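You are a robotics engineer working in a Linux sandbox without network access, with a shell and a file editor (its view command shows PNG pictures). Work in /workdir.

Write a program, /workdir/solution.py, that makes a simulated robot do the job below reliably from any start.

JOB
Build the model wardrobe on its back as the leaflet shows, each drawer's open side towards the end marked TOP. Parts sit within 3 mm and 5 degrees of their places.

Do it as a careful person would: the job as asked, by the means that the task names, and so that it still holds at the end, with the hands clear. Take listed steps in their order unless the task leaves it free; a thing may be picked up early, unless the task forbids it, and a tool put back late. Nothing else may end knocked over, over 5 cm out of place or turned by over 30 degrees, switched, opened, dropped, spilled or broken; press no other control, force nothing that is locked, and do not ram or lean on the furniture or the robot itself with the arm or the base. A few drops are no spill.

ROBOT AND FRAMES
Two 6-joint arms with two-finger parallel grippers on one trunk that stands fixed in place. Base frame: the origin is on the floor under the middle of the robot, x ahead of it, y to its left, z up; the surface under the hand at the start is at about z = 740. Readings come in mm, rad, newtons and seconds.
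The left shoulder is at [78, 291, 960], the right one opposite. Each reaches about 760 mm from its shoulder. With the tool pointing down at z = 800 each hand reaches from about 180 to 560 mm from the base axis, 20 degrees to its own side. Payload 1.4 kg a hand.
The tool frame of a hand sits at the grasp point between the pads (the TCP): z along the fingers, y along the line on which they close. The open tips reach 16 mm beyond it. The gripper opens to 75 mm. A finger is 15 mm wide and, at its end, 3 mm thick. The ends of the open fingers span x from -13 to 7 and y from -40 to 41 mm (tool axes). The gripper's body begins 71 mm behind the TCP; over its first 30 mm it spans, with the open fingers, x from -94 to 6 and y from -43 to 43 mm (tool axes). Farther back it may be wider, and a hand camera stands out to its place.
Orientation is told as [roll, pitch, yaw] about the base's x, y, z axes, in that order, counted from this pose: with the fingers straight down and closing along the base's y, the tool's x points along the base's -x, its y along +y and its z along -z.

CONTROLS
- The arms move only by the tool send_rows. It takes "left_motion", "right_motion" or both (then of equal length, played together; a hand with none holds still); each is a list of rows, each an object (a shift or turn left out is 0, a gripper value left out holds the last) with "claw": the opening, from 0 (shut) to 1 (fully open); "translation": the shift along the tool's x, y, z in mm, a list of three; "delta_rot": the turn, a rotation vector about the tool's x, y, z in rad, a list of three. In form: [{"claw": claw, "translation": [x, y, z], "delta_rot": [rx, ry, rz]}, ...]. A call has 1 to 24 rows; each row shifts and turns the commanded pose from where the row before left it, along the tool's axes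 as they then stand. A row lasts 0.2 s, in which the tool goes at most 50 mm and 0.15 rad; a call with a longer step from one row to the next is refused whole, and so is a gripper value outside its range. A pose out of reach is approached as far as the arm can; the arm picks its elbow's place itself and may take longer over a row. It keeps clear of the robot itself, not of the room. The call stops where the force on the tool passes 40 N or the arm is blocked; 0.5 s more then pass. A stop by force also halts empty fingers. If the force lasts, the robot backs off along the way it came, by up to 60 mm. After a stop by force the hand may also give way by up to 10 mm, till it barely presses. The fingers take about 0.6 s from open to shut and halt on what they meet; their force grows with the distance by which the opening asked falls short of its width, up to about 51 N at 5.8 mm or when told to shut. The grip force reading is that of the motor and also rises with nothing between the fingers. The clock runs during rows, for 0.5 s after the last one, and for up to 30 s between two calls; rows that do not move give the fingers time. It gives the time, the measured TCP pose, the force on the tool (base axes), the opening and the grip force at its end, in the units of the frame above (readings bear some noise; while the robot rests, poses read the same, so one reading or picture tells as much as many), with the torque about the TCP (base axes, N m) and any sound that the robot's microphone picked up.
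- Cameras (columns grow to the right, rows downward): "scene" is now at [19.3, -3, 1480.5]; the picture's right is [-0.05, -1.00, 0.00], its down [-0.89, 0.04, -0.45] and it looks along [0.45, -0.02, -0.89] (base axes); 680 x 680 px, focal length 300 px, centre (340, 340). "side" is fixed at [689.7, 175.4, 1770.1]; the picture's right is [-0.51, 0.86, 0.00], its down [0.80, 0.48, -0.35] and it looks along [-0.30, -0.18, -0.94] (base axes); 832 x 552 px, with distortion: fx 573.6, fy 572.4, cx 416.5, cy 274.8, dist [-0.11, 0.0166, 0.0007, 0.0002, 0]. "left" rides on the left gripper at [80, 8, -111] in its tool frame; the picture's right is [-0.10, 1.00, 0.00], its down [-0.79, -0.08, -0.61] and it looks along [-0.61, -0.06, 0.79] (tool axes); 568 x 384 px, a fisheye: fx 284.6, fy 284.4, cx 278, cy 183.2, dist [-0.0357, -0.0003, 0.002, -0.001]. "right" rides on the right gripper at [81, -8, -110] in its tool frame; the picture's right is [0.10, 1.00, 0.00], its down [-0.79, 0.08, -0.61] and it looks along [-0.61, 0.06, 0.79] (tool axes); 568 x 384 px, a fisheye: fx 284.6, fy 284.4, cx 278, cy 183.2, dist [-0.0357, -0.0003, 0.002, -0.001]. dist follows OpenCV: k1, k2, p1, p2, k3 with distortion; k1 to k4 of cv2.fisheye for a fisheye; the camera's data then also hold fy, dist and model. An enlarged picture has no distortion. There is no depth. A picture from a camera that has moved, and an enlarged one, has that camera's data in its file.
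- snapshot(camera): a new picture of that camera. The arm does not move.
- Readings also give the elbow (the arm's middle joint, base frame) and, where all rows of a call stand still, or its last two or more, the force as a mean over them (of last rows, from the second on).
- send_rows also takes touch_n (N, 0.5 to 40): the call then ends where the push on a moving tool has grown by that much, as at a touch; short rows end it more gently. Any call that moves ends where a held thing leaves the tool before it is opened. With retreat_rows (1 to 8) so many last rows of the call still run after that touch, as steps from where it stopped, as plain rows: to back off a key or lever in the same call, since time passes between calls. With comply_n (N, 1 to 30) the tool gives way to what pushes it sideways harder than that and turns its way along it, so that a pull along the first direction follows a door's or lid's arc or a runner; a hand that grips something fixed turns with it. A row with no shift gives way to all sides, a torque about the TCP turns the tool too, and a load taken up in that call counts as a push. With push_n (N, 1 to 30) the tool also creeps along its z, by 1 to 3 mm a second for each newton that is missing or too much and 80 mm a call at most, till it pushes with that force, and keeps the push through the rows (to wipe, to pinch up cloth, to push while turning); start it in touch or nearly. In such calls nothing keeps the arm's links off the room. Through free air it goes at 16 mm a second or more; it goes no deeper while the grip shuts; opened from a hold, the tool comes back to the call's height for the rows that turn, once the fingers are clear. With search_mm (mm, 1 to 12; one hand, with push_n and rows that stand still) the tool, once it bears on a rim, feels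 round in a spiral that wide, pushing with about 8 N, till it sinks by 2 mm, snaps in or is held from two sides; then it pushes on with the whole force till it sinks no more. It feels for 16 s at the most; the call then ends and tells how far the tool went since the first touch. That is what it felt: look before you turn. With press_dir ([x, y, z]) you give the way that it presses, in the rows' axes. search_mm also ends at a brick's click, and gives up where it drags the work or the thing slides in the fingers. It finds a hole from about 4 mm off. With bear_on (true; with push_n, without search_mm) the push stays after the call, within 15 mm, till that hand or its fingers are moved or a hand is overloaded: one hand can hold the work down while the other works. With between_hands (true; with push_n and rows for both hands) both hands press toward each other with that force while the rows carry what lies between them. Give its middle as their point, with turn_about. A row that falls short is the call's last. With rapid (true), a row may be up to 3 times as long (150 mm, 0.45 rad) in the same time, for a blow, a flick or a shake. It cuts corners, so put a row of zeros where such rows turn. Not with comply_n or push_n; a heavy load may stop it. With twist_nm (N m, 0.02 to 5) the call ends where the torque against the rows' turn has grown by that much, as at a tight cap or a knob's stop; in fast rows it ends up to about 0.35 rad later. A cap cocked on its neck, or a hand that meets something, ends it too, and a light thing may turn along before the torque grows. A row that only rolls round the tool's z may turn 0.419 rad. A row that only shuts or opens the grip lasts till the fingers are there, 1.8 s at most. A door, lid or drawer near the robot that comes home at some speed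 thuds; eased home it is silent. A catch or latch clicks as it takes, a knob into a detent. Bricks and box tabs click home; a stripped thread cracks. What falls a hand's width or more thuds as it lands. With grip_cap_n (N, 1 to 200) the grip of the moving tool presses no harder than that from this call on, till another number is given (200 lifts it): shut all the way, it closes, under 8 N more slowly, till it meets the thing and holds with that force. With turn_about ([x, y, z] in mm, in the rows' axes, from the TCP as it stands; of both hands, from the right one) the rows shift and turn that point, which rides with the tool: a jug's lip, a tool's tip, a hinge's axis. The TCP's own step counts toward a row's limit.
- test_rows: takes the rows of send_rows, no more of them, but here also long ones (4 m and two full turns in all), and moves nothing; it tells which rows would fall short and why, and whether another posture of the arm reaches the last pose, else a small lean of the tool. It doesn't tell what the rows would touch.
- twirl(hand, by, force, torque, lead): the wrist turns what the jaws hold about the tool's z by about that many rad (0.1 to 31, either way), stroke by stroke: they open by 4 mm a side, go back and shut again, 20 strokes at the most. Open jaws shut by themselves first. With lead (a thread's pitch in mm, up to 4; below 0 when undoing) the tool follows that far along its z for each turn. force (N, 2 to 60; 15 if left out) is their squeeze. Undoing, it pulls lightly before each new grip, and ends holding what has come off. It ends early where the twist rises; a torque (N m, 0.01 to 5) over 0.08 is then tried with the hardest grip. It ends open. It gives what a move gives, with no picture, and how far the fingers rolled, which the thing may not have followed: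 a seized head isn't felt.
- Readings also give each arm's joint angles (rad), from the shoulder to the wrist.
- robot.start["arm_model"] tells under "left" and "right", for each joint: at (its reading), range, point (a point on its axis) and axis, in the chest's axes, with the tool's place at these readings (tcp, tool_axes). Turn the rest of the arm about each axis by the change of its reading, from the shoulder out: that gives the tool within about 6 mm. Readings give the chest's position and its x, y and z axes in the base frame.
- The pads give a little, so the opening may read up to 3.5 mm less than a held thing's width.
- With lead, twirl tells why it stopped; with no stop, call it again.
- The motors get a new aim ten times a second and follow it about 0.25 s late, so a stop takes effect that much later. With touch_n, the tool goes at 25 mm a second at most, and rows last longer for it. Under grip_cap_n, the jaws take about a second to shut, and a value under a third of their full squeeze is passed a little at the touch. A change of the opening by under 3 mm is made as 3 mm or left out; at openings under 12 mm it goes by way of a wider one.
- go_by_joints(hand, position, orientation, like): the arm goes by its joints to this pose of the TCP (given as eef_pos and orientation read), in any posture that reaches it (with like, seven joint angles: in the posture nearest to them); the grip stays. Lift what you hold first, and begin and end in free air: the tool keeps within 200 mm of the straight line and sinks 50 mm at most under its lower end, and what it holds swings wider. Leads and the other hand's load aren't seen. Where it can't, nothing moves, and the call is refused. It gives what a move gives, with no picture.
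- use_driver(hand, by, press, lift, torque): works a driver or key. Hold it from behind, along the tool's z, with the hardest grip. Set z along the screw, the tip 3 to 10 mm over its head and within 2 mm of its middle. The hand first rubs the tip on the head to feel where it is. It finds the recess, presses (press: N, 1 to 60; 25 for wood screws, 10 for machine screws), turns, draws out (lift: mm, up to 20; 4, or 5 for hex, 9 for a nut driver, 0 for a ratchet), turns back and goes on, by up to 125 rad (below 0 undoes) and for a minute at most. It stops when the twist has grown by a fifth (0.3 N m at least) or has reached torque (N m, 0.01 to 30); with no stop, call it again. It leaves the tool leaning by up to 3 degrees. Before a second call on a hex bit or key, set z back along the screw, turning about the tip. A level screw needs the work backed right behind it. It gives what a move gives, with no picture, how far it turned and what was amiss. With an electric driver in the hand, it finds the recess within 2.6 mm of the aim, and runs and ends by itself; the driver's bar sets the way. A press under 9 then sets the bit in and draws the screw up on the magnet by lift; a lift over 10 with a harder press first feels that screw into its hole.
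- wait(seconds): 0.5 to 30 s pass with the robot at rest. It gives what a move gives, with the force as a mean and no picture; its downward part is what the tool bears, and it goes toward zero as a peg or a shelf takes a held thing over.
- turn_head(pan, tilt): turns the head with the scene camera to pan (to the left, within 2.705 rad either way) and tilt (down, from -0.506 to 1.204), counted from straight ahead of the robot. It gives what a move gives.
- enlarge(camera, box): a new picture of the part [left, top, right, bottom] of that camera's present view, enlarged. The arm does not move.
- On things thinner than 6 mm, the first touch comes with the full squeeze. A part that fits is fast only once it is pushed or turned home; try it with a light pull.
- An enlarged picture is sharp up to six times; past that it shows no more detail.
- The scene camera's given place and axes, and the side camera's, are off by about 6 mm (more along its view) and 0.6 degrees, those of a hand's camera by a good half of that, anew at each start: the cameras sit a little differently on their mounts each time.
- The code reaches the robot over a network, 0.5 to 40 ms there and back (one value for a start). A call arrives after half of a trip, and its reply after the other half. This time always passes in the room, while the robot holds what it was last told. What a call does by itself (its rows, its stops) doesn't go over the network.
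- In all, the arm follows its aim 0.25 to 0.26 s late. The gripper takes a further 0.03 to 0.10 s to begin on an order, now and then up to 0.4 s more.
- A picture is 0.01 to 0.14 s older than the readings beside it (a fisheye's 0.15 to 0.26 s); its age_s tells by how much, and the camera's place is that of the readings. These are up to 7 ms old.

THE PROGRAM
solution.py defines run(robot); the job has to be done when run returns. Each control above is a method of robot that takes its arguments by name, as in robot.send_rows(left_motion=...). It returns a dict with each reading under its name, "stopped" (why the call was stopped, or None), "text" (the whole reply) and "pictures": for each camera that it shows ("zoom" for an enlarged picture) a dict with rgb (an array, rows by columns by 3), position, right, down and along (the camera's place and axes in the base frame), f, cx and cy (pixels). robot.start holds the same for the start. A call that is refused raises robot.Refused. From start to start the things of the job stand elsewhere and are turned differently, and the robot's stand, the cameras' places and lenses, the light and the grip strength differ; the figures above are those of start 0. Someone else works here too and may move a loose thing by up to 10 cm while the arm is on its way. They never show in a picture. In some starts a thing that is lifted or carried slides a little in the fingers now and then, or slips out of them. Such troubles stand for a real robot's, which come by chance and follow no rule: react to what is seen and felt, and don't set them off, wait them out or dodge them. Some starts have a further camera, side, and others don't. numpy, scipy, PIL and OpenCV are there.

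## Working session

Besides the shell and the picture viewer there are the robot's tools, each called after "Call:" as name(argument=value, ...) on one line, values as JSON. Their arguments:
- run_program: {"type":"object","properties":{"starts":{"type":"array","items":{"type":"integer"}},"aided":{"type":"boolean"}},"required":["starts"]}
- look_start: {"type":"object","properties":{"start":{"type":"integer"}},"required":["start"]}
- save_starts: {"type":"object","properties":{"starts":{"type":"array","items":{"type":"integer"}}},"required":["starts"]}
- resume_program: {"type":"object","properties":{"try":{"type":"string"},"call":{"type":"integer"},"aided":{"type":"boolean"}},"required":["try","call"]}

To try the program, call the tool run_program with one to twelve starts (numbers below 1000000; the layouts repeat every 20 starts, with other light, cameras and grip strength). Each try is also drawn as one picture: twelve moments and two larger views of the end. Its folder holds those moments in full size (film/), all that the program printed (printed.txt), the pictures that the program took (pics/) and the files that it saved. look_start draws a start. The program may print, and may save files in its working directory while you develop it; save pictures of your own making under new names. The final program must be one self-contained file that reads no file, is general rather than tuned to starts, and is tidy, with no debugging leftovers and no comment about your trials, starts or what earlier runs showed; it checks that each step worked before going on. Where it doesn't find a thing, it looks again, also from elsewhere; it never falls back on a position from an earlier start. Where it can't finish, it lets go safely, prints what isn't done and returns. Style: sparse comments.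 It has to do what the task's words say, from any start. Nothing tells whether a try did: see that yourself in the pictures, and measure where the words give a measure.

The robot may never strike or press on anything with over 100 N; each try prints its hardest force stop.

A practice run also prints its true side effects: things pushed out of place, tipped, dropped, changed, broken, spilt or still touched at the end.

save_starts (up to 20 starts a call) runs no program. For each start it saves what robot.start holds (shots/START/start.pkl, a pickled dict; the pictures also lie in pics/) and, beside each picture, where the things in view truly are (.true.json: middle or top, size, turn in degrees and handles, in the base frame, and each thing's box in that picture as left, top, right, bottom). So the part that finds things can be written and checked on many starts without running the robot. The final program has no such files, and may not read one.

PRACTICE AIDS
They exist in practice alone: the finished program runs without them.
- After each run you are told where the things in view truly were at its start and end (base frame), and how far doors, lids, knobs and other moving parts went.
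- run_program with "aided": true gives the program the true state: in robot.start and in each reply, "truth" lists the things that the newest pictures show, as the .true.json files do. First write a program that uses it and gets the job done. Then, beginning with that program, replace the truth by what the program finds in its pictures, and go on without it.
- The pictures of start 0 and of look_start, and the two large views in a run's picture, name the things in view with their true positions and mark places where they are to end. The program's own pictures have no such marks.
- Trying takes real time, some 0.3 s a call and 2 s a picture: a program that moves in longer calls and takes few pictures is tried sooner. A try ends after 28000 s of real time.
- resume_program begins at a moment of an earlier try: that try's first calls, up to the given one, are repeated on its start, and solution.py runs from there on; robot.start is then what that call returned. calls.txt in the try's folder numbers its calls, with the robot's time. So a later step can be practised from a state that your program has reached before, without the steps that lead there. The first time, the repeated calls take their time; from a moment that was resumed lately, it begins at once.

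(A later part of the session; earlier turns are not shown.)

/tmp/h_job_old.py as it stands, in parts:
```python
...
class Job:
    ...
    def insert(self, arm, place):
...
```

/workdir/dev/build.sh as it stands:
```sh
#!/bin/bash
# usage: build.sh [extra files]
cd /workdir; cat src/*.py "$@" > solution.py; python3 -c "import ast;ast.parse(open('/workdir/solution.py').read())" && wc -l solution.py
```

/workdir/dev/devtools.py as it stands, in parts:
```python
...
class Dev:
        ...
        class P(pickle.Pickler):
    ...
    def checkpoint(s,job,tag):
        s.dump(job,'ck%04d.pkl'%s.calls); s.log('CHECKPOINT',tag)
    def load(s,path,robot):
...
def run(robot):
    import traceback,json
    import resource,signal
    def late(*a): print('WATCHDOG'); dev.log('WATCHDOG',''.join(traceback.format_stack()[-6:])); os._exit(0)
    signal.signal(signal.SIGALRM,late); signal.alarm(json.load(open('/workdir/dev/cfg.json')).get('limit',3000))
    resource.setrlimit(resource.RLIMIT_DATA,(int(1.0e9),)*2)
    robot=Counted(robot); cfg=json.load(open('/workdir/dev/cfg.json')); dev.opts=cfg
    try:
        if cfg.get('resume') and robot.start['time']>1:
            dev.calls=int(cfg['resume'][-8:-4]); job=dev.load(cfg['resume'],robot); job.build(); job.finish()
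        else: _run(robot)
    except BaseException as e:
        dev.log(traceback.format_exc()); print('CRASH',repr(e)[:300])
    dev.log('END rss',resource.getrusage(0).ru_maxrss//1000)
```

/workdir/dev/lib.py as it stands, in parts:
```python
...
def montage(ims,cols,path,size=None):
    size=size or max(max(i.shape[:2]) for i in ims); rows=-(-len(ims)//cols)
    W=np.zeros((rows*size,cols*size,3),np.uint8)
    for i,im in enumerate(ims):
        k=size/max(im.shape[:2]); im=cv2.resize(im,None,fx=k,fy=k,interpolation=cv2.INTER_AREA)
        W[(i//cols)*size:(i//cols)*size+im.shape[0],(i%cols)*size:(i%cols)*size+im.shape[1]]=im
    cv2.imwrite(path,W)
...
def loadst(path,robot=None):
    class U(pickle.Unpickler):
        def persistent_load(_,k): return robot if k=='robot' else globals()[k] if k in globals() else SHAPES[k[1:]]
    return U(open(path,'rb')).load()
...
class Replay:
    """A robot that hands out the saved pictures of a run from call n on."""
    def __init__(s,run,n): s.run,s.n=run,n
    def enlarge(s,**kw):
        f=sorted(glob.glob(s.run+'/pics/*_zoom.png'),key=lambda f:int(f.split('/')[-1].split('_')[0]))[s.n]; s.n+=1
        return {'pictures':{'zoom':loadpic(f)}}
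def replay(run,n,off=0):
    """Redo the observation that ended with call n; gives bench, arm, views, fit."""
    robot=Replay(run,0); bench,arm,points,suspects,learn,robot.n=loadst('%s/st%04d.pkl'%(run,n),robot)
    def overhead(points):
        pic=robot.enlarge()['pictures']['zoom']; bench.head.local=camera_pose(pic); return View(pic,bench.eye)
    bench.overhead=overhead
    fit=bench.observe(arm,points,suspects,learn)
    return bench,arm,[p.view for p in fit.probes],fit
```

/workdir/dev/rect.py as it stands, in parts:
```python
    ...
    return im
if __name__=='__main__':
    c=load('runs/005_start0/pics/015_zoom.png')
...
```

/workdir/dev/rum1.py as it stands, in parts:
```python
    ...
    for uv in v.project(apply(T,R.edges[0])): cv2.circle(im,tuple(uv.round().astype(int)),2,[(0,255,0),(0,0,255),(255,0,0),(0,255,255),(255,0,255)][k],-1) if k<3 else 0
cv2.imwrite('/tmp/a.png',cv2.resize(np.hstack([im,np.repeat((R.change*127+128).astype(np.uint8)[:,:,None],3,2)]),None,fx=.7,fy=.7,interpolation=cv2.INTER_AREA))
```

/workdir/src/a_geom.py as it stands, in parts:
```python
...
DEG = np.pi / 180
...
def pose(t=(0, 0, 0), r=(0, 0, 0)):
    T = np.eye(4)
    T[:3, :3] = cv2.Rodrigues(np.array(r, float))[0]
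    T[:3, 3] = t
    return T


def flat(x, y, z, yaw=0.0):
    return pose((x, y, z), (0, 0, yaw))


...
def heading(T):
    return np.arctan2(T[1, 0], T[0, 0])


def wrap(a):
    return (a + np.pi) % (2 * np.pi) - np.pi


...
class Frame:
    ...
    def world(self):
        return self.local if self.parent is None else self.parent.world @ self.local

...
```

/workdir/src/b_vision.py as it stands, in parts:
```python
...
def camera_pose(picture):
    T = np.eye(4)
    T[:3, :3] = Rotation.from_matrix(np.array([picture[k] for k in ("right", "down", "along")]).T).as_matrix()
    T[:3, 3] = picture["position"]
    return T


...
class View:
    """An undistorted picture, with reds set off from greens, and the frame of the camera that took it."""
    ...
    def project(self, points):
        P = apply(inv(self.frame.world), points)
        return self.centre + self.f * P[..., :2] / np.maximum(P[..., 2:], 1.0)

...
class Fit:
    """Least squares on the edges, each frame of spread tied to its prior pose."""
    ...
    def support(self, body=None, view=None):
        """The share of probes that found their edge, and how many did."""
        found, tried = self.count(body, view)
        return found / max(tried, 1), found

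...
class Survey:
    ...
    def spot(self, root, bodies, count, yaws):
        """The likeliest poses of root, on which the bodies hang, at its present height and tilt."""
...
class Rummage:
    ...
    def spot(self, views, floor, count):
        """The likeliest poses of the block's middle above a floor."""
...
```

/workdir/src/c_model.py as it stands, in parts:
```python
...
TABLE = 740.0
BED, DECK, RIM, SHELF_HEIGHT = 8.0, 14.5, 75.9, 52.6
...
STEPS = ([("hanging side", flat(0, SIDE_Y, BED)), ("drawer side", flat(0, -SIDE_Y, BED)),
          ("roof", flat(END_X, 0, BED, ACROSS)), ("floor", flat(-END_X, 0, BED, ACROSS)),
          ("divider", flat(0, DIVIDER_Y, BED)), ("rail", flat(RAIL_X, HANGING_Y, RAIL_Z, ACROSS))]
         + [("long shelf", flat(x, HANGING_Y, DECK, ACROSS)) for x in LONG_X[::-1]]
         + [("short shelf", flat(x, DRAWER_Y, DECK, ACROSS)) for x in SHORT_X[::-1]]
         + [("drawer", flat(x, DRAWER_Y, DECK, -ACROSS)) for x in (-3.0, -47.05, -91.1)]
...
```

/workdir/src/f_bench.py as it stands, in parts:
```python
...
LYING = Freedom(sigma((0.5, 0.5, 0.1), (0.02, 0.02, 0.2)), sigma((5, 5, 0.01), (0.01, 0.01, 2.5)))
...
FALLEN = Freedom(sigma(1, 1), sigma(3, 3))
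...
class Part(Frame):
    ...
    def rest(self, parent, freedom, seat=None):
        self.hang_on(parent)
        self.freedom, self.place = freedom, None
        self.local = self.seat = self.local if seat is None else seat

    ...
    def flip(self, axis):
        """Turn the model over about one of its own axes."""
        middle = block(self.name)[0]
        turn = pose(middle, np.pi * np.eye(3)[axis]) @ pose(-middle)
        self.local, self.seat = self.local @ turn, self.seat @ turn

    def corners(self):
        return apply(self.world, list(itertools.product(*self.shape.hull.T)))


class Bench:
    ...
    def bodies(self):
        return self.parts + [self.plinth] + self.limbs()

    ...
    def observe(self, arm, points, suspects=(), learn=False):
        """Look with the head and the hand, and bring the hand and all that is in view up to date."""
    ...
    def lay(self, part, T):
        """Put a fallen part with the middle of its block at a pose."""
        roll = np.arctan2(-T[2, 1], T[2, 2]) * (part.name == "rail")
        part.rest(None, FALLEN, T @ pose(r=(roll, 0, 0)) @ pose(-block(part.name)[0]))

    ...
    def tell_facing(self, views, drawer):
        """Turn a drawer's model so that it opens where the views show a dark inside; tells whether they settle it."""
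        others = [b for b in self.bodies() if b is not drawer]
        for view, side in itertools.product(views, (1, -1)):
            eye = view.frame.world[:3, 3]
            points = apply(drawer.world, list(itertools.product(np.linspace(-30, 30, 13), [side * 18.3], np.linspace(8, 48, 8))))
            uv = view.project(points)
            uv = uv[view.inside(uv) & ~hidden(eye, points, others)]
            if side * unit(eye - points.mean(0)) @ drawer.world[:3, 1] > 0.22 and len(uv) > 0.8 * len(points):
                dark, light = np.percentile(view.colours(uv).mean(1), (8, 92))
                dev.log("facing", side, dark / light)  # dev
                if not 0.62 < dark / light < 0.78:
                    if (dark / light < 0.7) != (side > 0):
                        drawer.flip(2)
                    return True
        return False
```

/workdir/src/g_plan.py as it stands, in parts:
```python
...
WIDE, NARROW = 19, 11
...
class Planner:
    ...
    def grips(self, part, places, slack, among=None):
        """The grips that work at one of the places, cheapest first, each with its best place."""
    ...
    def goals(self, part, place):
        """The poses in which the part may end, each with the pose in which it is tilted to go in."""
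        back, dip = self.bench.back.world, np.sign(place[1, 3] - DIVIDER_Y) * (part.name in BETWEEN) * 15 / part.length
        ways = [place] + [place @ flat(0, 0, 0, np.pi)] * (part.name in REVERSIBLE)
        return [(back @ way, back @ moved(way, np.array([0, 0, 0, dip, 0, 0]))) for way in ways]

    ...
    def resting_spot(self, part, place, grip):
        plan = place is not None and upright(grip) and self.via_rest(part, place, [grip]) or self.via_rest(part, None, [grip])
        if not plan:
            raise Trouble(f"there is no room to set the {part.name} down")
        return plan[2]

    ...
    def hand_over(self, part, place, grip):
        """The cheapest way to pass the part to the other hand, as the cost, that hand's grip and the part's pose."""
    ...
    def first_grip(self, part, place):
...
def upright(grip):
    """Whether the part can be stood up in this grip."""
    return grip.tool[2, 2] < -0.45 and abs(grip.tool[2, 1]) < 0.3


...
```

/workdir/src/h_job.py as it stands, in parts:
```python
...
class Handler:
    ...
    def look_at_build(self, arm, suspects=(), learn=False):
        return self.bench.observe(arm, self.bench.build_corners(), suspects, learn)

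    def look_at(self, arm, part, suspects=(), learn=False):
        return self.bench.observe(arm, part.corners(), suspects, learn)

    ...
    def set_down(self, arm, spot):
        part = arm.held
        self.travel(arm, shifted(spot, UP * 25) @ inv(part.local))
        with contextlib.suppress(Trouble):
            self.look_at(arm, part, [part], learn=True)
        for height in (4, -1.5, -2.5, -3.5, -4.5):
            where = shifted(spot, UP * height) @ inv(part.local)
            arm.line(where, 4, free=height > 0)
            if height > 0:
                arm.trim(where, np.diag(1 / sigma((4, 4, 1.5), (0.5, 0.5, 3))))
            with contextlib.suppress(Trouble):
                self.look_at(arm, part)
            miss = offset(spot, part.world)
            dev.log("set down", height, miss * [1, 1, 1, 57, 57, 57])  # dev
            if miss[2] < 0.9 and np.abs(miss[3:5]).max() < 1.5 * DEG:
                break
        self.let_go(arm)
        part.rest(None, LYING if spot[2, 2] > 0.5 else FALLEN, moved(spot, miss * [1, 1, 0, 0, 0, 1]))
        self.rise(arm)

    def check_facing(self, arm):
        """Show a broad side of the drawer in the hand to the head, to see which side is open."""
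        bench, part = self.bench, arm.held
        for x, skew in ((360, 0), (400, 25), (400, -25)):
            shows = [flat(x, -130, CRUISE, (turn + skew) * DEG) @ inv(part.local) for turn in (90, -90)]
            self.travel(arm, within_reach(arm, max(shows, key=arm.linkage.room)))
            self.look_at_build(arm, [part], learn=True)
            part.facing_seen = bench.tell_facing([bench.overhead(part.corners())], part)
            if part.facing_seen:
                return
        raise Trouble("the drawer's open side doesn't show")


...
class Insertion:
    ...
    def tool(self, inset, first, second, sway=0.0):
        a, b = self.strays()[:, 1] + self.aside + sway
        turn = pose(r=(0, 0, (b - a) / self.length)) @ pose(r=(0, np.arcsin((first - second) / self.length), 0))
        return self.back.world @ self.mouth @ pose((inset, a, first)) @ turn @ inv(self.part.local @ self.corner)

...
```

```bash
cd /workdir; cat > dev/face1.py <<'E'
import sys; sys.path.insert(0,'/workdir/dev')
from lib import *
import lib
class D(lib._Dev):
    def log(s,*a):
        if a[0]=='facing': print(*a)
lib.dev=D()
run='/workdir/runs/016_start1'
ims=[]
for n in (1114,1118,1122,1132,1137,1142,1152,1157,1162,1172,1177,1182,1286,1290,1294,1304,1308,1312,1340,1344,1348):
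    robot=Replay(run,0); bench,arm,points,suspects,learn,robot.n=loadst('%s/st%04d.pkl'%(run,n),robot)
    for p in bench.parts: p.tumbled=False
    for a in bench.arms: a.parked=False
    def overhead(points):
        pic=robot.enlarge()['pictures']['zoom']; bench.head.local=camera_pose(pic); return View(pic,bench.eye)
    bench.overhead=overhead
    bench.observe(arm,points,suspects,learn)
    v=overhead(None); part=arm.held
    print(n,end=' '); h=heading(part.world); r=bench.tell_facing([v],part); print(r, 'flip' if abs(wrap(heading(part.world)-h))>1 else '')
    im=v.picture['rgb'][:,:,::-1].copy(); uv=v.project(part.corners()); c=uv.mean(0).astype(int); im=np.pad(im,((150,150),(150,150),(0,0)))[c[1]:c[1]+300,c[0]:c[0]+300].copy(); cv2.putText(im,str(n),(5,20),0,.6,(0,0,255),2); ims.append(im)
montage(ims,7,'/tmp/a.png',220)
E
OMP_NUM_THREADS=1 timeout 200 python3 dev/face1.py
cat > dev/face2.py <<'E'
import sys; sys.path.insert(0,'/workdir/dev')
from lib import *
print(open('/workdir/dev/names.py').read()[:300])
E
ls dev; ls shots/0 shots/0/pics
```

```text
1114 facing -1 0.3615294053483134
True flip
1118 facing -1 0.4309612542469319
True flip
1122 facing -1 0.3172545907005406
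True flip
1132 facing -1 0.35138187865919224
True flip
1137 facing 1 0.8540453944553491
True flip
1142 facing -1 0.31308859392676
True flip
1152 facing -1 0.38180513445120606
True flip
1157 facing 1 0.7849144023205833
True flip
1162 facing -1 0.35621657081249325
True flip
1172 facing -1 0.3737575996321839
True flip
1177 facing 1 0.8998192131900328
True flip
1182 facing -1 0.3367548468652993
True flip
1286 facing -1 0.9243758556545405
True 
1290 facing -1 0.9378445128708672
True 
1294 facing -1 0.9146323587961067
True 
1304 facing -1 0.7613571554184307
False 
1308 facing -1 0.6997057686390818
False 
1312 facing -1 0.7518079912687821
False 
1340 facing -1 0.4864804496439767
True flip
1344 facing -1 0.6899125264224002
False 
1348 facing -1 0.4107531667950378
True flip
an1.py
an2.py
an3.py
an4.py
armdraw.py
base0.py
build.sh
carve.py
cfg.json
det1.py
devtools.py
exp1.py
exp2.py
exp3.py
exp4.py
exp5.py
face1.py
face2.py
geo1.py
geo2.py
geo3.py
kin0.py
lag1.py
lag2.py
lag3.py
lag4.py
lib.py
mont.py
names.py
planes.py
rect.py
rum1.py
stack.py
tips.py
shots/0:
pics
start.pkl

shots/0/pics:
000_left.json
000_left.png
000_left.true.json
000_right.json
000_right.png
000_right.true.json
000_scene.json
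000_scene.png
000_scene.true.json
000_side.json
000_side.png
000_side.true.json
```

View /tmp/a.png

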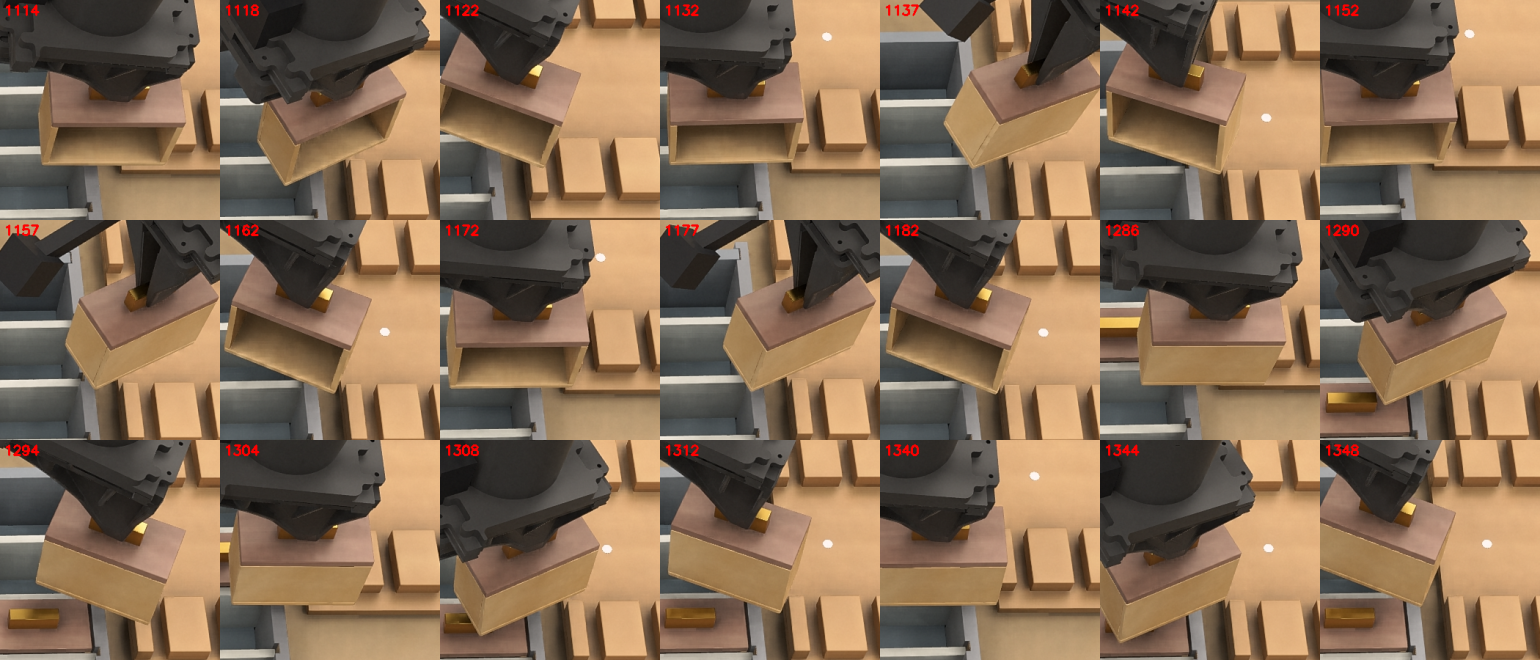

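```bash
cd /workdir; sed -i 's/    bench.observe(arm,points,suspects,learn)$/    bench.observe(arm,points,suspects,learn)/; s/    print(n,end=. .); h=/    f=Fit([v],[part],bench.bodies(),{part:part.freedom.play}); print(n,f.support(part),end=" "); h=/' dev/face1.py; OMP_NUM_THREADS=1 timeout 200 python3 dev/face1.py | paste - - | cut -c1-120
```

```text
1114 (np.float64(1.0), np.float64(78.0)) facing -1 0.36210256845074534	True flip
1118 (np.float64(0.958904109589041), np.float64(70.0)) facing -1 0.43074670048569247	True flip
1122 (np.float64(0.2524271844660194), np.float64(26.0)) facing -1 0.31599630255629446	True flip
1132 (np.float64(0.25), np.float64(25.0)) facing -1 0.3448264862535956	True flip
1137 (np.float64(0.3246753246753247), np.float64(50.0)) facing 1 0.849527876771429	True flip
1142 (np.float64(0.35964912280701755), np.float64(41.0)) facing -1 0.31464456579830463	True flip
1152 (np.float64(0.35106382978723405), np.float64(33.0)) facing -1 0.38921753999507375	True flip
1157 (np.float64(0.4306569343065693), np.float64(59.0)) facing 1 0.8143747551208866	True flip
1162 (np.float64(0.4329896907216495), np.float64(42.0)) facing -1 0.35639525886164863	True flip
1172 (np.float64(0.4), np.float64(34.0)) facing -1 0.3827121203892452	True flip
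1177 (np.float64(0.4074074074074074), np.float64(55.0)) facing 1 0.8480144915482297	True flip
1182 (np.float64(0.46464646464646464), np.float64(46.0)) facing -1 0.33684876097646355	True flip
1286 (np.float64(0.9375), np.float64(75.0)) facing -1 0.9254007988923172	True 
1290 (np.float64(0.9436619718309859), np.float64(67.0)) facing -1 0.9380475693657337	True 
1294 (np.float64(0.9615384615384616), np.float64(75.0)) facing -1 0.9155376863587574	True 
1304 (np.float64(0.3493975903614458), np.float64(29.0)) facing -1 0.6497163841325463	False 
1308 (np.float64(0.44285714285714284), np.float64(31.0)) facing -1 0.7099747281335236	False 
1312 (np.float64(0.45714285714285713), np.float64(48.0)) facing -1 0.7443152528169292	False 
1340 (np.float64(0.35294117647058826), np.float64(36.0)) facing -1 0.49973033887416063	True flip
1344 (np.float64(0.38571428571428573), np.float64(27.0)) facing -1 0.6931155167282035	False 
1348 (np.float64(0.325), np.float64(39.0)) facing -1 0.40783607527656923	True flip
```

```bash
cd /workdir; python3 - <<'E'
s=open('src/f_bench.py').read()
s=s.replace("""                        drawer.flip(2)
                    return True
""","""                        drawer.flip(2)
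                    return Fit(views, [drawer], self.bodies(), {drawer: drawer.freedom.play}).support()[0] > 0.7
""")
open('src/f_bench.py','w').write(s)
s=open('src/h_job.py').read()
s=s.replace("""            self.look_at_build(arm, [part], learn=True)
            part.facing_seen = bench.tell_facing([bench.overhead(part.corners())], part)
""","""            part.facing_seen = self.bench.tell_facing(self.look_at(arm, part, [part], learn=True).views[:1], part)
""").replace("""        bench, part = self.bench, arm.held
        for x, skew in""","""        part = arm.held
        for x, skew in""")
open('src/h_job.py','w').write(s)
E
cat > dev/resc1.py <<'E'
import sys; sys.path.insert(0,'/workdir/dev')
from lib import *
def load(p):
    job=loadst(p); b=job.bench
    for p in b.parts+b.missing: p.tumbled=False
    for a in b.arms: a.parked=False
    return job
def show(g): return None if g is None else (g.arm.side,round(g.cost,1),g.width,g.tool[:3,3].round(0),g.tool[:3,2].round(2),g.tool[:3,1].round(2))
def trial(ck,step,T):
    job=load(ck); b=job.bench; P=job.planner
    name,place=STEPS[step]
    part=next(p for p in b.parts if p.name==name and p.place is None)
    b.lay(part,T); part.step=step
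    t=time.time(); g=P.first_grip(part,place)
    print(name,T[:3,3],'%.1fs'%(time.time()-t),show(g),g and upright(g))
    for k in range(4):
        if g is None: return
        t=time.time()
        if upright(g) and P.grips(part,P.goals(part,place),NARROW,[g._replace(cost=0)]): print('   insert'); return
        plan=not upright(g) and P.hand_over(part,place,g._replace(cost=0))
        if plan: g=plan[1]; print('   pass %.1fs'%(time.time()-t),round(plan[0],1),show(g),plan[2][:3,3],plan[2][:3,2]); continue
        try: spot=P.resting_spot(part,place,g)
        except Trouble as e: print('   ',e); return
        part.rest(None,LYING if spot[2,2]>.5 else FALLEN,spot); g=P.first_grip(part,place); print('   rest %.1fs'%(time.time()-t),spot[:3,3],spot[:3,2],show(g))
run='/workdir/runs/016_start1/'
cks={}
for l in open(run+'log.txt'):
    if 'CHECKPOINT' in l: cks.setdefault(int(l.split('CHECKPOINT')[1].replace('[',' ').replace('(',' ').replace(',',' ').split()[0]),run+'ck%04d.pkl'%int(l.split()[0]))
print({k:v[-8:-4] for k,v in cks.items()})
job=load(cks[1]); print([(p.name,p.world[:2,3].round(),round(heading(p.world)/DEG)) for p in job.bench.parts if p.parent is None])
B=job.bench.back.world
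def lie(x,y,z,yaw,roll=90): return flat(x,y,z,yaw*DEG)@pose(r=(roll*DEG,0,0))
x,y=B[:2,3]
if __name__=='__main__':
  trial(cks[1],1,lie(x,y,TABLE+DECK+4.5,10))
  trial(cks[1],1,lie(x,y,TABLE+DECK+4.5,10,-90))
  trial(cks[1],1,lie(x,y-20,TABLE+DECK+4.5,170))
  trial(cks[6],6,lie(260,200,TABLE+2.9,30))
  trial(cks[8],8,lie(260,-200,TABLE+2.9,70))
  trial(cks[5],5,lie(260,200,TABLE+4,70,0))
  trial(cks[12],12,lie(280,-400,TABLE+18.3,70))
  trial(cks[12],12,lie(280,-400,TABLE+18.3,70,-90))
  trial(cks[12],15,lie(280,250,TABLE+8,70,168))
E
OMP_NUM_THREADS=1 timeout 550 python3 dev/resc1.py
```

```text
{0: '0000', 1: '0157', 2: '0213', 3: '0331', 4: '0512', 5: '0598', 6: '0658', 7: '0716', 8: '0772', 9: '0830', 10: '0912', 11: '1043', 12: '1094', 13: '1267'}
[('left rack', array([462., 208.]), 0), ('right rack', array([ 461., -242.]), 0), ('back', array([365., -22.]), 1), ('stand', array([464., 418.]), 0), ('door', array([440., 361.]), -1), ('door', array([252., 303.]), 88), ('drawer', array([ 327., -388.]), 166), ('drawer', array([ 620., -509.]), -68), ('drawer', array([ 295., -495.]), -134)]
drawer side [364.56 -22.21 759.  ] 2.8s ('left', np.float64(9.1), np.float64(67.9), array([28., 14., 34.]), array([ 0., -1.,  0.]), array([ 0.,  0., -1.])) False
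   pass 0.1s 3.0 ('right', 3.0, np.float64(8.85), array([-48.,   0.,  57.]), array([ 0.17,  0.  , -0.98]), array([0., 1., 0.])) [303.85  27.83 879.58] [ 0.12 -0.71  0.7 ]
   insert
drawer side [364.56 -22.21 759.  ] 4.0s ('right', np.float64(10.7), np.float64(67.9), array([ 28., -14.,  34.]), array([0., 1., 0.]), array([0., 0., 1.])) False
   pass 0.1s 5.2 ('left', np.float64(5.2), np.float64(8.85), array([-15.,   0.,  57.]), array([ 0.5 ,  0.  , -0.87]), array([0., 1., 0.])) [277.08 -26.63 908.4 ] [0.35 0.71 0.61]
   insert
drawer side [364.56 -42.21 759.  ] 1.5s ('left', np.float64(8.4), np.float64(67.9), array([ 1., 14., 34.]), array([ 0., -1.,  0.]), array([0., 0., 1.])) False
   pass 0.1s 3.0 ('right', 3.0, np.float64(8.85), array([42.,  0., 57.]), array([ 0.17,  0.  , -0.98]), array([0., 1., 0.])) [266.66 -71.81 879.58] [ 0.3  -0.65  0.7 ]
   insert
long shelf [260.  200.  742.9] 1.3s ('left', np.float64(10.2), np.float64(52.6), array([49., 17., 26.]), array([ 0.34, -0.94,  0.  ]), array([ 0.,  0., -1.])) False
   pass 0.1s 0.5 ('right', 0.5, np.float64(5.7), array([ 3., -0., 46.]), array([-0.17,  0.  , -0.98]), array([-0., -1.,  0.])) [282.43 120.15 870.71] [-0.24 -0.66  0.72]
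   insert
short shelf [ 260.  -200.   742.9] 0.8s None None
rail [260. 200. 744.] 6.8s ('right', np.float64(5.0), np.float64(8.0), array([-44.,   0.,  18.]), array([ 0.34,  0.  , -0.94]), array([0., 1., 0.])) True
   rest 3.2s [ 460. -470.  740.] [0. 0. 1.] ('right', np.float64(1.1), np.float64(8.0), array([-1.,  0., 17.]), array([ 0.,  0., -1.]), array([0., 1., 0.]))
   insert
drawer [ 280.  -400.   758.3] 1.7s ('right', np.float64(8.0), np.float64(58.2), array([ 4., 18., 29.]), array([-0.34, -0.94,  0.  ]), array([0., 0., 1.])) False
   pass 0.1s 3.5 ('left', 3.5, 31.8, array([-0., -3., 78.]), array([ 0.  ,  0.17, -0.98]), array([-1.,  0.,  0.])) [ 357.17 -115.73  881.72] [0.26 0.59 0.76]
   insert
drawer [ 280.  -400.   758.3] 1.1s ('right', np.float64(6.3), np.float64(58.2), array([ -8., -16.,  29.]), array([0., 1., 0.]), array([0., 0., 1.])) False
   pass 0.1s 3.5 ('left', 3.5, 31.8, array([-0., -3., 78.]), array([ 0.  ,  0.17, -0.98]), array([-1.,  0.,  0.])) [309.25  55.28 885.49] [-0.03  0.74  0.67]
   insert
door [280. 250. 748.] 0.5s None None
```

```bash
cd /workdir; dev/build.sh dev/devtools.py; python3 dev/names.py 2>&1 | tail -3; rm -rf /tmp/src_017; cp -r src /tmp/src_017; df -h /workdir | tail -1
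```

```text
2395 solution.py
unknown attrs []
unused methods ['__getattr__', 'beside', 'call', 'late', 'lookup', 'persistent_id', 'persistent_load', 'point']
unread attrs ['last', 'n']
/dev/vda        252G  3.9G   78G   5% /
```

Call:
run_program(starts=[9,3,4])

```text
start 9: the program ran to its end; ended at 326 s after 250 calls; force stops 0; side effects: mw side a is still touched; picture: runs/017_start9/film.png
truly, at the start (base frame, mm): grooved back panel middle [490.0, -23.0, 747.0], turned 174.0 degrees; hanging bay side middle [463.0, 145.0, 782.0], turned -90.0 degrees; drawer bay side middle [463.0, -225.0, 782.0], turned -90.0 degrees; model floor board middle [463.0, 185.0, 782.0], turned -90.0 degrees; model roof board middle [463.0, 225.0, 782.0], turned -90.0 degrees; model divider middle [463.0, -185.0, 782.0], turned -90.0 degrees; model clothes rail middle [465.0, 414.0, 762.0], turned -90.0 degrees; long model shelf middle [387.0, 265.0, 774.0], turned -90.0 degrees; long model shelf middle [539.0, 265.0, 774.0], turned -90.0 degrees; short model shelf middle [390.0, -265.0, 774.0], turned -90.0 degrees; short model shelf middle [536.0, -265.0, 774.0], turned -90.0 degrees; short model shelf middle [390.0, -305.0, 774.0], turned -90.0 degrees; short model shelf middle [536.0, -305.0, 774.0], turned -90.0 degrees; model drawer insert middle [272.0, -358.0, 776.0], turned -99.0 degrees; model drawer insert middle [492.0, -402.0, 776.0], turned -77.0 degrees; model drawer insert middle [628.0, -310.0, 776.0], turned -109.0 degrees
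truly, at the end (base frame, mm): grooved back panel middle [367.0, -25.0, 747.0], turned 174.0 degrees; hanging bay side middle [488.0, 132.0, 874.0], turned -90.0 degrees; drawer bay side middle [463.0, -225.0, 782.0], turned -90.0 degrees; model floor board middle [463.0, 190.0, 782.0], turned -90.0 degrees; model roof board middle [463.0, 225.0, 782.0], turned -90.0 degrees; model divider middle [463.0, -185.0, 782.0], turned -90.0 degrees; model clothes rail middle [465.0, 414.0, 762.0], turned -90.0 degrees; long model shelf middle [387.0, 265.0, 774.0], turned -90.0 degrees; long model shelf middle [539.0, 265.0, 774.0], turned -90.0 degrees; short model shelf middle [390.0, -265.0, 774.0], turned -90.0 degrees; short model shelf middle [536.0, -265.0, 774.0], turned -90.0 degrees; short model shelf middle [390.0, -305.0, 774.0], turned -90.0 degrees; short model shelf middle [536.0, -305.0, 774.0], turned -90.0 degrees; model drawer insert middle [272.0, -358.0, 776.0], turned -99.0 degrees; model drawer insert middle [492.0, -402.0, 776.0], turned -77.0 degrees; model drawer insert middle [628.0, -310.0, 776.0], turned -109.0 degrees
Setback: the fingers missed the hanging side.
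Setback: there is no clear way for the hand.
Setback: there is no clear way for the hand.
Setback: there is no clear way for the hand.
Setback: there is no clear way for the hand.
Setback: there is no clear way for the hand.
The left hand is not clear: there is no clear way for the hand.
The right hand is not clear: there is no clear way for the hand.
Not done: hanging side, drawer side, roof, floor, divider, rail, long shelf, long shelf, short shelf, short shelf, short shelf, short shelf, drawer, drawer, drawer, door, door.

start 3: the program ran to its end; ended at 262 s after 197 calls; force stops 1, the hardest at 40 N; side effects: mw side a is still touched; picture: runs/017_start3/film.png
truly, at the start (base frame, mm): grooved back panel middle [435.0, -29.0, 747.0], turned -86.0 degrees; hanging bay side middle [463.0, 145.0, 782.0], turned -90.0 degrees; drawer bay side middle [463.0, -225.0, 782.0], turned -90.0 degrees; model floor board middle [463.0, 185.0, 782.0], turned -90.0 degrees; model roof board middle [463.0, 225.0, 782.0], turned -90.0 degrees; model divider middle [463.0, -185.0, 782.0], turned -90.0 degrees; model clothes rail middle [465.0, 414.0, 762.0], turned -90.0 degrees; long model shelf middle [387.0, 265.0, 774.0], turned -90.0 degrees; long model shelf middle [539.0, 265.0, 774.0], turned -90.0 degrees; short model shelf middle [390.0, -265.0, 774.0], turned -90.0 degrees; short model shelf middle [536.0, -265.0, 774.0], turned -90.0 degrees; short model shelf middle [390.0, -305.0, 774.0], turned -90.0 degrees; short model shelf middle [536.0, -305.0, 774.0], turned -90.0 degrees; model drawer insert middle [279.0, -270.0, 776.0], turned 143.0 degrees; model drawer insert middle [352.0, -470.0, 776.0], turned -80.0 degrees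; model drawer insert middle [501.0, -401.0, 776.0], turned 93.0 degrees
truly, at the end (base frame, mm): grooved back panel middle [351.0, -27.0, 747.0], turned -86.0 degrees; hanging bay side middle [489.0, 104.0, 879.0], turned -91.0 degrees; drawer bay side middle [463.0, -225.0, 782.0], turned -90.0 degrees; model floor board middle [463.0, 185.0, 782.0], turned -90.0 degrees; model roof board middle [463.0, 225.0, 782.0], turned -90.0 degrees; model divider middle [463.0, -185.0, 782.0], turned -90.0 degrees; model clothes rail middle [465.0, 414.0, 762.0], turned -90.0 degrees; long model shelf middle [387.0, 265.0, 774.0], turned -90.0 degrees; long model shelf middle [539.0, 265.0, 774.0], turned -90.0 degrees; short model shelf middle [390.0, -265.0, 774.0], turned -90.0 degrees; short model shelf middle [536.0, -265.0, 774.0], turned -90.0 degrees; short model shelf middle [390.0, -305.0, 774.0], turned -90.0 degrees; short model shelf middle [536.0, -305.0, 774.0], turned -90.0 degrees; model drawer insert middle [279.0, -270.0, 776.0], turned 143.0 degrees; model drawer insert middle [352.0, -470.0, 776.0], turned -80.0 degrees; model drawer insert middle [501.0, -401.0, 776.0], turned 93.0 degrees
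Setback: the left arm stopped in row 4 (left hand): the force on the tool passed its limit at 40 N (the readings are from after the stop); the commanded pose is now the measured one.
Setback: there is no clear way for the hand.
Setback: there is no clear way for the hand.
Setback: there is no clear way for the hand.
Setback: there is no clear way for the hand.
Setback: there is no clear way for the hand.
The left hand is not clear: there is no clear way for the hand.
The right hand is not clear: there is no clear way for the hand.
Not done: hanging side, drawer side, roof, floor, divider, rail, long shelf, long shelf, short shelf, short shelf, short shelf, short shelf, drawer, drawer, drawer, door, door.

start 4: the program ran to its end; ended at 1092 s after 1171 calls; force stops 0; side effects: none; picture: runs/017_start4/film.png
truly, at the start (base frame, mm): grooved back panel middle [422.0, -31.0, 747.0], turned -88.0 degrees; hanging bay side middle [463.0, 145.0, 782.0], turned -90.0 degrees; drawer bay side middle [463.0, -225.0, 782.0], turned -90.0 degrees; model floor board middle [463.0, 185.0, 782.0], turned -90.0 degrees; model roof board middle [463.0, 225.0, 782.0], turned -90.0 degrees; model divider middle [463.0, -185.0, 782.0], turned -90.0 degrees; model clothes rail middle [465.0, 414.0, 762.0], turned -90.0 degrees; long model shelf middle [387.0, 265.0, 774.0], turned -90.0 degrees; long model shelf middle [539.0, 265.0, 774.0], turned -90.0 degrees; short model shelf middle [390.0, -265.0, 774.0], turned -90.0 degrees; short model shelf middle [536.0, -265.0, 774.0], turned -90.0 degrees; short model shelf middle [390.0, -305.0, 774.0], turned -90.0 degrees; short model shelf middle [536.0, -305.0, 774.0], turned -90.0 degrees;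 model drawer insert middle [330.0, -355.0, 776.0], turned 169.0 degrees; model drawer insert middle [550.0, -390.0, 776.0], turned -39.0 degrees; model drawer insert middle [442.0, -536.0, 776.0], turned 41.0 degrees
truly, at the end (base frame, mm): grooved back panel middle [353.0, -30.0, 747.0], turned -89.0 degrees; hanging bay side middle [354.0, 48.0, 789.0], turned -82.0 degrees; drawer bay side middle [463.0, -225.0, 782.0], turned -90.0 degrees; model floor board middle [463.0, 190.0, 782.0], turned -90.0 degrees; model roof board middle [463.0, 225.0, 782.0], turned -90.0 degrees; model divider middle [463.0, -185.0, 782.0], turned -90.0 degrees; model clothes rail middle [465.0, 414.0, 762.0], turned -90.0 degrees; long model shelf middle [387.0, 265.0, 774.0], turned -90.0 degrees; long model shelf middle [539.0, 265.0, 774.0], turned -90.0 degrees; short model shelf middle [390.0, -265.0, 774.0], turned -90.0 degrees; short model shelf middle [536.0, -265.0, 774.0], turned -90.0 degrees; short model shelf middle [390.0, -305.0, 774.0], turned -90.0 degrees; short model shelf middle [536.0, -305.0, 774.0], turned -90.0 degrees; model drawer insert middle [330.0, -355.0, 776.0], turned 169.0 degrees; model drawer insert middle [550.0, -390.0, 776.0], turned -39.0 degrees; model drawer insert middle [442.0, -536.0, 776.0], turned 41.0 degrees
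Setback: the hanging side doesn't go in.
Setback: the hanging side doesn't go in.
Setback: the hanging side doesn't go in.
Setback: the hanging side doesn't go in.
Setback: the hanging side doesn't go in.
Not done: hanging side, drawer side, roof, floor, divider, rail, long shelf, long shelf, short shelf, short shelf, short shelf, short shelf, drawer, drawer, drawer, door, door.
```

```bash
cd /workdir; cut -c1-190 runs/017_start9/log.txt | head -75
```

```text
   0    0   1 CHECKPOINT [0 0]
  10   11   2 discover left rack 0.95 [452.58 204.05 744.4 ] -0.52
  10   14   4 discover right rack 0.96 [ 448.36 -246.31  744.66] -0.54
  10   17   6 discover back 0.98 [477.77 -24.45 743.72] -96.82
  10   21   9 discover stand 0.8 [461.44 415.81 740.06] -0.54
  10   26  12 discover door 0.92 [597.93 335.42 740.26] -0.88
  10   30  15 discover door 0.84 [264.2  262.44 739.45] 85.18
  10   37  19 discover drawer 0.94 [ 260.92 -357.77  740.06] 80.08
  10   37  19 facing 1 0.8
  10   43  23 discover drawer 0.96 [ 482.1  -404.37  739.31] 101.89
  10   43  23 facing 1 0.77
  10   43  23 facing 1 0.79
  10   48  28 discover drawer 0.83 [ 618.17 -312.71  739.86] 70.51
  10   48  28 facing 1 0.77
  10   48  28 facing 1 0.77
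  10   48  28 facing 1 0.79
  13   63  28 mount left [ 0.94 73.  ] [ 0.48 -0.64 -1.64  0.    0.    0.  ]
  15   65  29    obs top 0.96/698 own 0.92/688  dh [-3.7  6.6 -0.1  1.4  1.5  2.1]  motor [0. 0. 0. 0. 0. 0.]
  18   69  29    obs top 0.96/704 own 0.92/380  dh [-2.2  0.5 -0.8  0.1  0.1  0.3]  motor [0. 0. 0. 0. 0. 0.]
  21   74  30    obs top 0.96/726 own 0.95/531  dh [-1.1 -1.6 -0.4  0.4  0.1 -0.2]  motor [0. 0. 0. 0. 0. 0.]
  21   74  30 pull [-146.96    3.22    0.  ] -96.87
  26   80  30    obs top 0.90/403 own 0.98/401  dh [0.3 0.3 0.1 0.1 0.1 0.1]  motor [0. 0. 0. 0. 0. 0.]
  31   84  30    obs top 0.82/277 own 0.99/271  dh [ 0.4 -0.1 -0.9 -0.1 -0.1  0.1]  motor [-0.5  0.2 -0.2  0.2  0.3  0.2]
  34   86  31    obs top 0.83/280 own 1.00/280  dh [-0.2  0.3  0.1  0.1  0.2 -0.2]  motor [ 0.4 -0.9 -0.3 -0.3 -0.2  0.3]
  36   88  31 rim 6.5
  38   94  31 pulled [ 4.  -1.1 -0.6] [-124.97   -4.32    3.3    -0.03   -0.08    0.01] [-22.97   5.04  -0.5    0.01   0.07  -0.01]
  39   95  31 pulled [ 4.4 -0.1  0.5] [-128.61   -4.04    3.35   -0.03   -0.07    0.  ] [-33.41  10.87  -0.53   0.02   0.08  -0.01]
  40   95  31 pulled [ 4.1 -1.6  0.8] [-128.71   -4.04    3.36   -0.03   -0.07    0.  ] [-45.79  15.2   -1.02   0.01   0.08  -0.01]
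  44   99  31 pull [-24.43   4.1    0.  ] -96.13
  47  102  31    obs top 0.90/435 own 0.98/290  dh [-0.2  1.9 -0.7  0.2 -0.3  0.1]  motor [22.  -9.9  1.  -0.1  0.1  0.4]
  54  107  31       improve hanging side 438.0 451.0 [ 3.89 -0.09 -0.25 10.59  0.08  0.13]
  54  107  31    obs top 0.82/284 own 1.00/231  dh [ 1.2 -1.1 -0.7 -0.2 -0.2  0.1]  motor [ 8.8  6.8 -0.8  6.6  5.  -1. ]
  61  112  32    obs top 0.86/288 own 1.00/238  dh [-0.5 -0.2 -0.3 -0.1  0.1  0. ]  motor [ 7.2  2.5  1.7  5.7  4.3 -1.4]
  67  116  32 rim 0.0
  71  120  32 pull [-24.28   4.11   0.  ] -96.16
  74  123  32    obs top 0.85/400 own 0.98/302  dh [-0.9  0.7  0.4  0.2  0.1 -0.1]  motor [ 15.3 -11.1  -7.2   0.3   0.1   0.2]
  81  129  32    obs top 0.83/275 own 1.00/223  dh [ 1.4 -0.9 -0.7 -0.3 -0.3  0.1]  motor [ 7.5  4.9 -4.   6.5  4.7 -0.6]
  88  134  33    obs top 0.84/284 own 1.00/228  dh [-0.5 -0.3  0.   0.1 -0.1 -0.1]  motor [ 6.7  3.7 -2.2  6.   4.7 -0.6]
  94  138  33 rim 0.0
  98  141  33 pull [-24.17   3.98   0.  ] -96.16
 101  145  33    obs top 0.86/402 own 0.98/299  dh [-0.3  0.   0.3  0.   0.   0. ]  motor [ 16.3 -10.   -6.1   0.3   0.2   0.1]
 108  150  33    obs top 0.85/276 own 1.00/236  dh [ 0.7  0.2 -0.5 -0.1  0.1  0.1]  motor [ 5.8  4.5 -3.   6.1  5.2 -1. ]
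 115  154  34    obs top 0.85/298 own 1.00/232  dh [-0.6  0.1 -0.   0.1 -0.  -0.2]  motor [ 7.6  2.1 -2.2  5.6  4.3 -0.7]
 121  158  34 rim 0.0
 128  166  34       improve hanging side 874.0 869.0 [-5.06  0.2   0.16  0.06  0.   -0.04]
 128  166  34 built
 129  167  34 CHECKPOINT [0 0]
 129  167  34 PLAN hanging side left 5.48 [-15.37   0.    57.26] [ 0.5   0.   -0.87] [0. 1. 0.]
 133  172  35       improve hanging side 1421.0 1613.0 [-5.41 -0.13  0.1  -3.42  0.03 -0.4 ]
 133  172  35    obs top 0.93/1001 own 0.93/744  dh [ 2.2 -0.9  1.5 -0.6 -0.2 -0.1]  motor [ 15.7 -10.1  -6.3   0.4   0.1  -0.1]
 133  172  35 pick hanging side 34.64 [  0.76 176.  ] [-30.48  25.64 -67.02  -3.12   0.16  -0.06]
 143  180  36       improve hanging side 1430.0 1600.0 [ 0.23 -0.21 -0.07 -8.26 -0.06 -0.01]
 143  180  36    obs top 0.96/981 own 0.95/698  dh [-1.1 -1.5 -0.5  0.   0.1 -0.2]  motor [14.8 -7.1  2.3  1.8  3.8  0.9]
 143  180  36 pick hanging side 0 [  0.99 204.  ] [-13.21  23.18 -35.47  -9.37  -3.93  -0.71]
 153  189  36       improve hanging side 1202.0 1257.0 [ 5.97 -0.15  0.1  -2.28 -0.03 -0.35]
 153  189  36    obs top 0.91/816 own 0.79/714  dh [ 1.1 -1.5  0.3 -0.2 -0.1 -0.1]  motor [ 22.5 -12.3   8.2  -0.2   0.9   0.4]
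 153  189  36 pick hanging side 0 [  0.54 117.  ] [-17.47  16.71  -8.72  -3.36  -0.63  -0.06]
 162  196  37       improve hanging side 1335.0 1271.0 [ 0.82  0.21  0.09  3.18 -0.    0.05]
 162  196  37    obs top 0.90/831 own 0.85/736  dh [-0.4 -1.   0.1 -0.   0.1 -0. ]  motor [ 18.1 -14.9   9.1  -0.1   3.4   0.1]
 162  196  37 pick hanging side 0 [  0.56 123.  ] [-17.26  16.29  -8.85  -0.03  -3.59  -0.34]
 171  202  38       improve hanging side 1382.0 1341.0 [ 1.42  0.21 -0.01  3.24 -0.02 -0.03]
 171  202  38    obs top 0.89/843 own 0.85/783  dh [-0.2  0.   0.4 -0.1 -0.   0. ]  motor [ 17.8 -15.4   8.   -0.1   5.3   0.3]
 171  202  38 pick hanging side 0 [  0.55 130.  ] [-17.76  16.28  -8.78   0.    -5.3   -0.32]
 173  204  38 gripped 0.0
 175  206  38 TROUBLE the fingers missed the hanging side
 175  206  38 CHECKPOINT [0 1]
 181  213  39       improve hanging side 959.0 1262.0 [-7.88 -0.09  0.1  -7.52 -0.04 -0.03]
 182  215  39 built
 183  215  39 CHECKPOINT [0 0]
 183  217  40 PLAN hanging side left 2.87 [-1.   0.  65.9] [ 0.  0. -1.] [0. 1. 0.]
 186  222  41       improve door 1958.0 1958.0 [-0.12 -0.19 -0.   -0.01 -0.    0.07]
 186  222  41       improve hanging side 1958.0 1946.0 [ 0.    0.04  0.02  0.01 -0.   -0.  ]
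 186  222  41    obs top 0.94/1134 own 0.94/958  dh [1.3 0.7 0.9 0.1 0.1 0.2]  motor [26.1 -7.4 11.8 -0.1 -1.7  0.4]
 186  222  41 pick hanging side 26.04 [  0.99 378.  ] [-25.71  -4.08 -57.49  -0.48   0.29  -0.22]
 196  229  42       improve door 1866.0 1870.0 [-0.38 -0.07 -0.01 -0.01  0.02  0.26]
```

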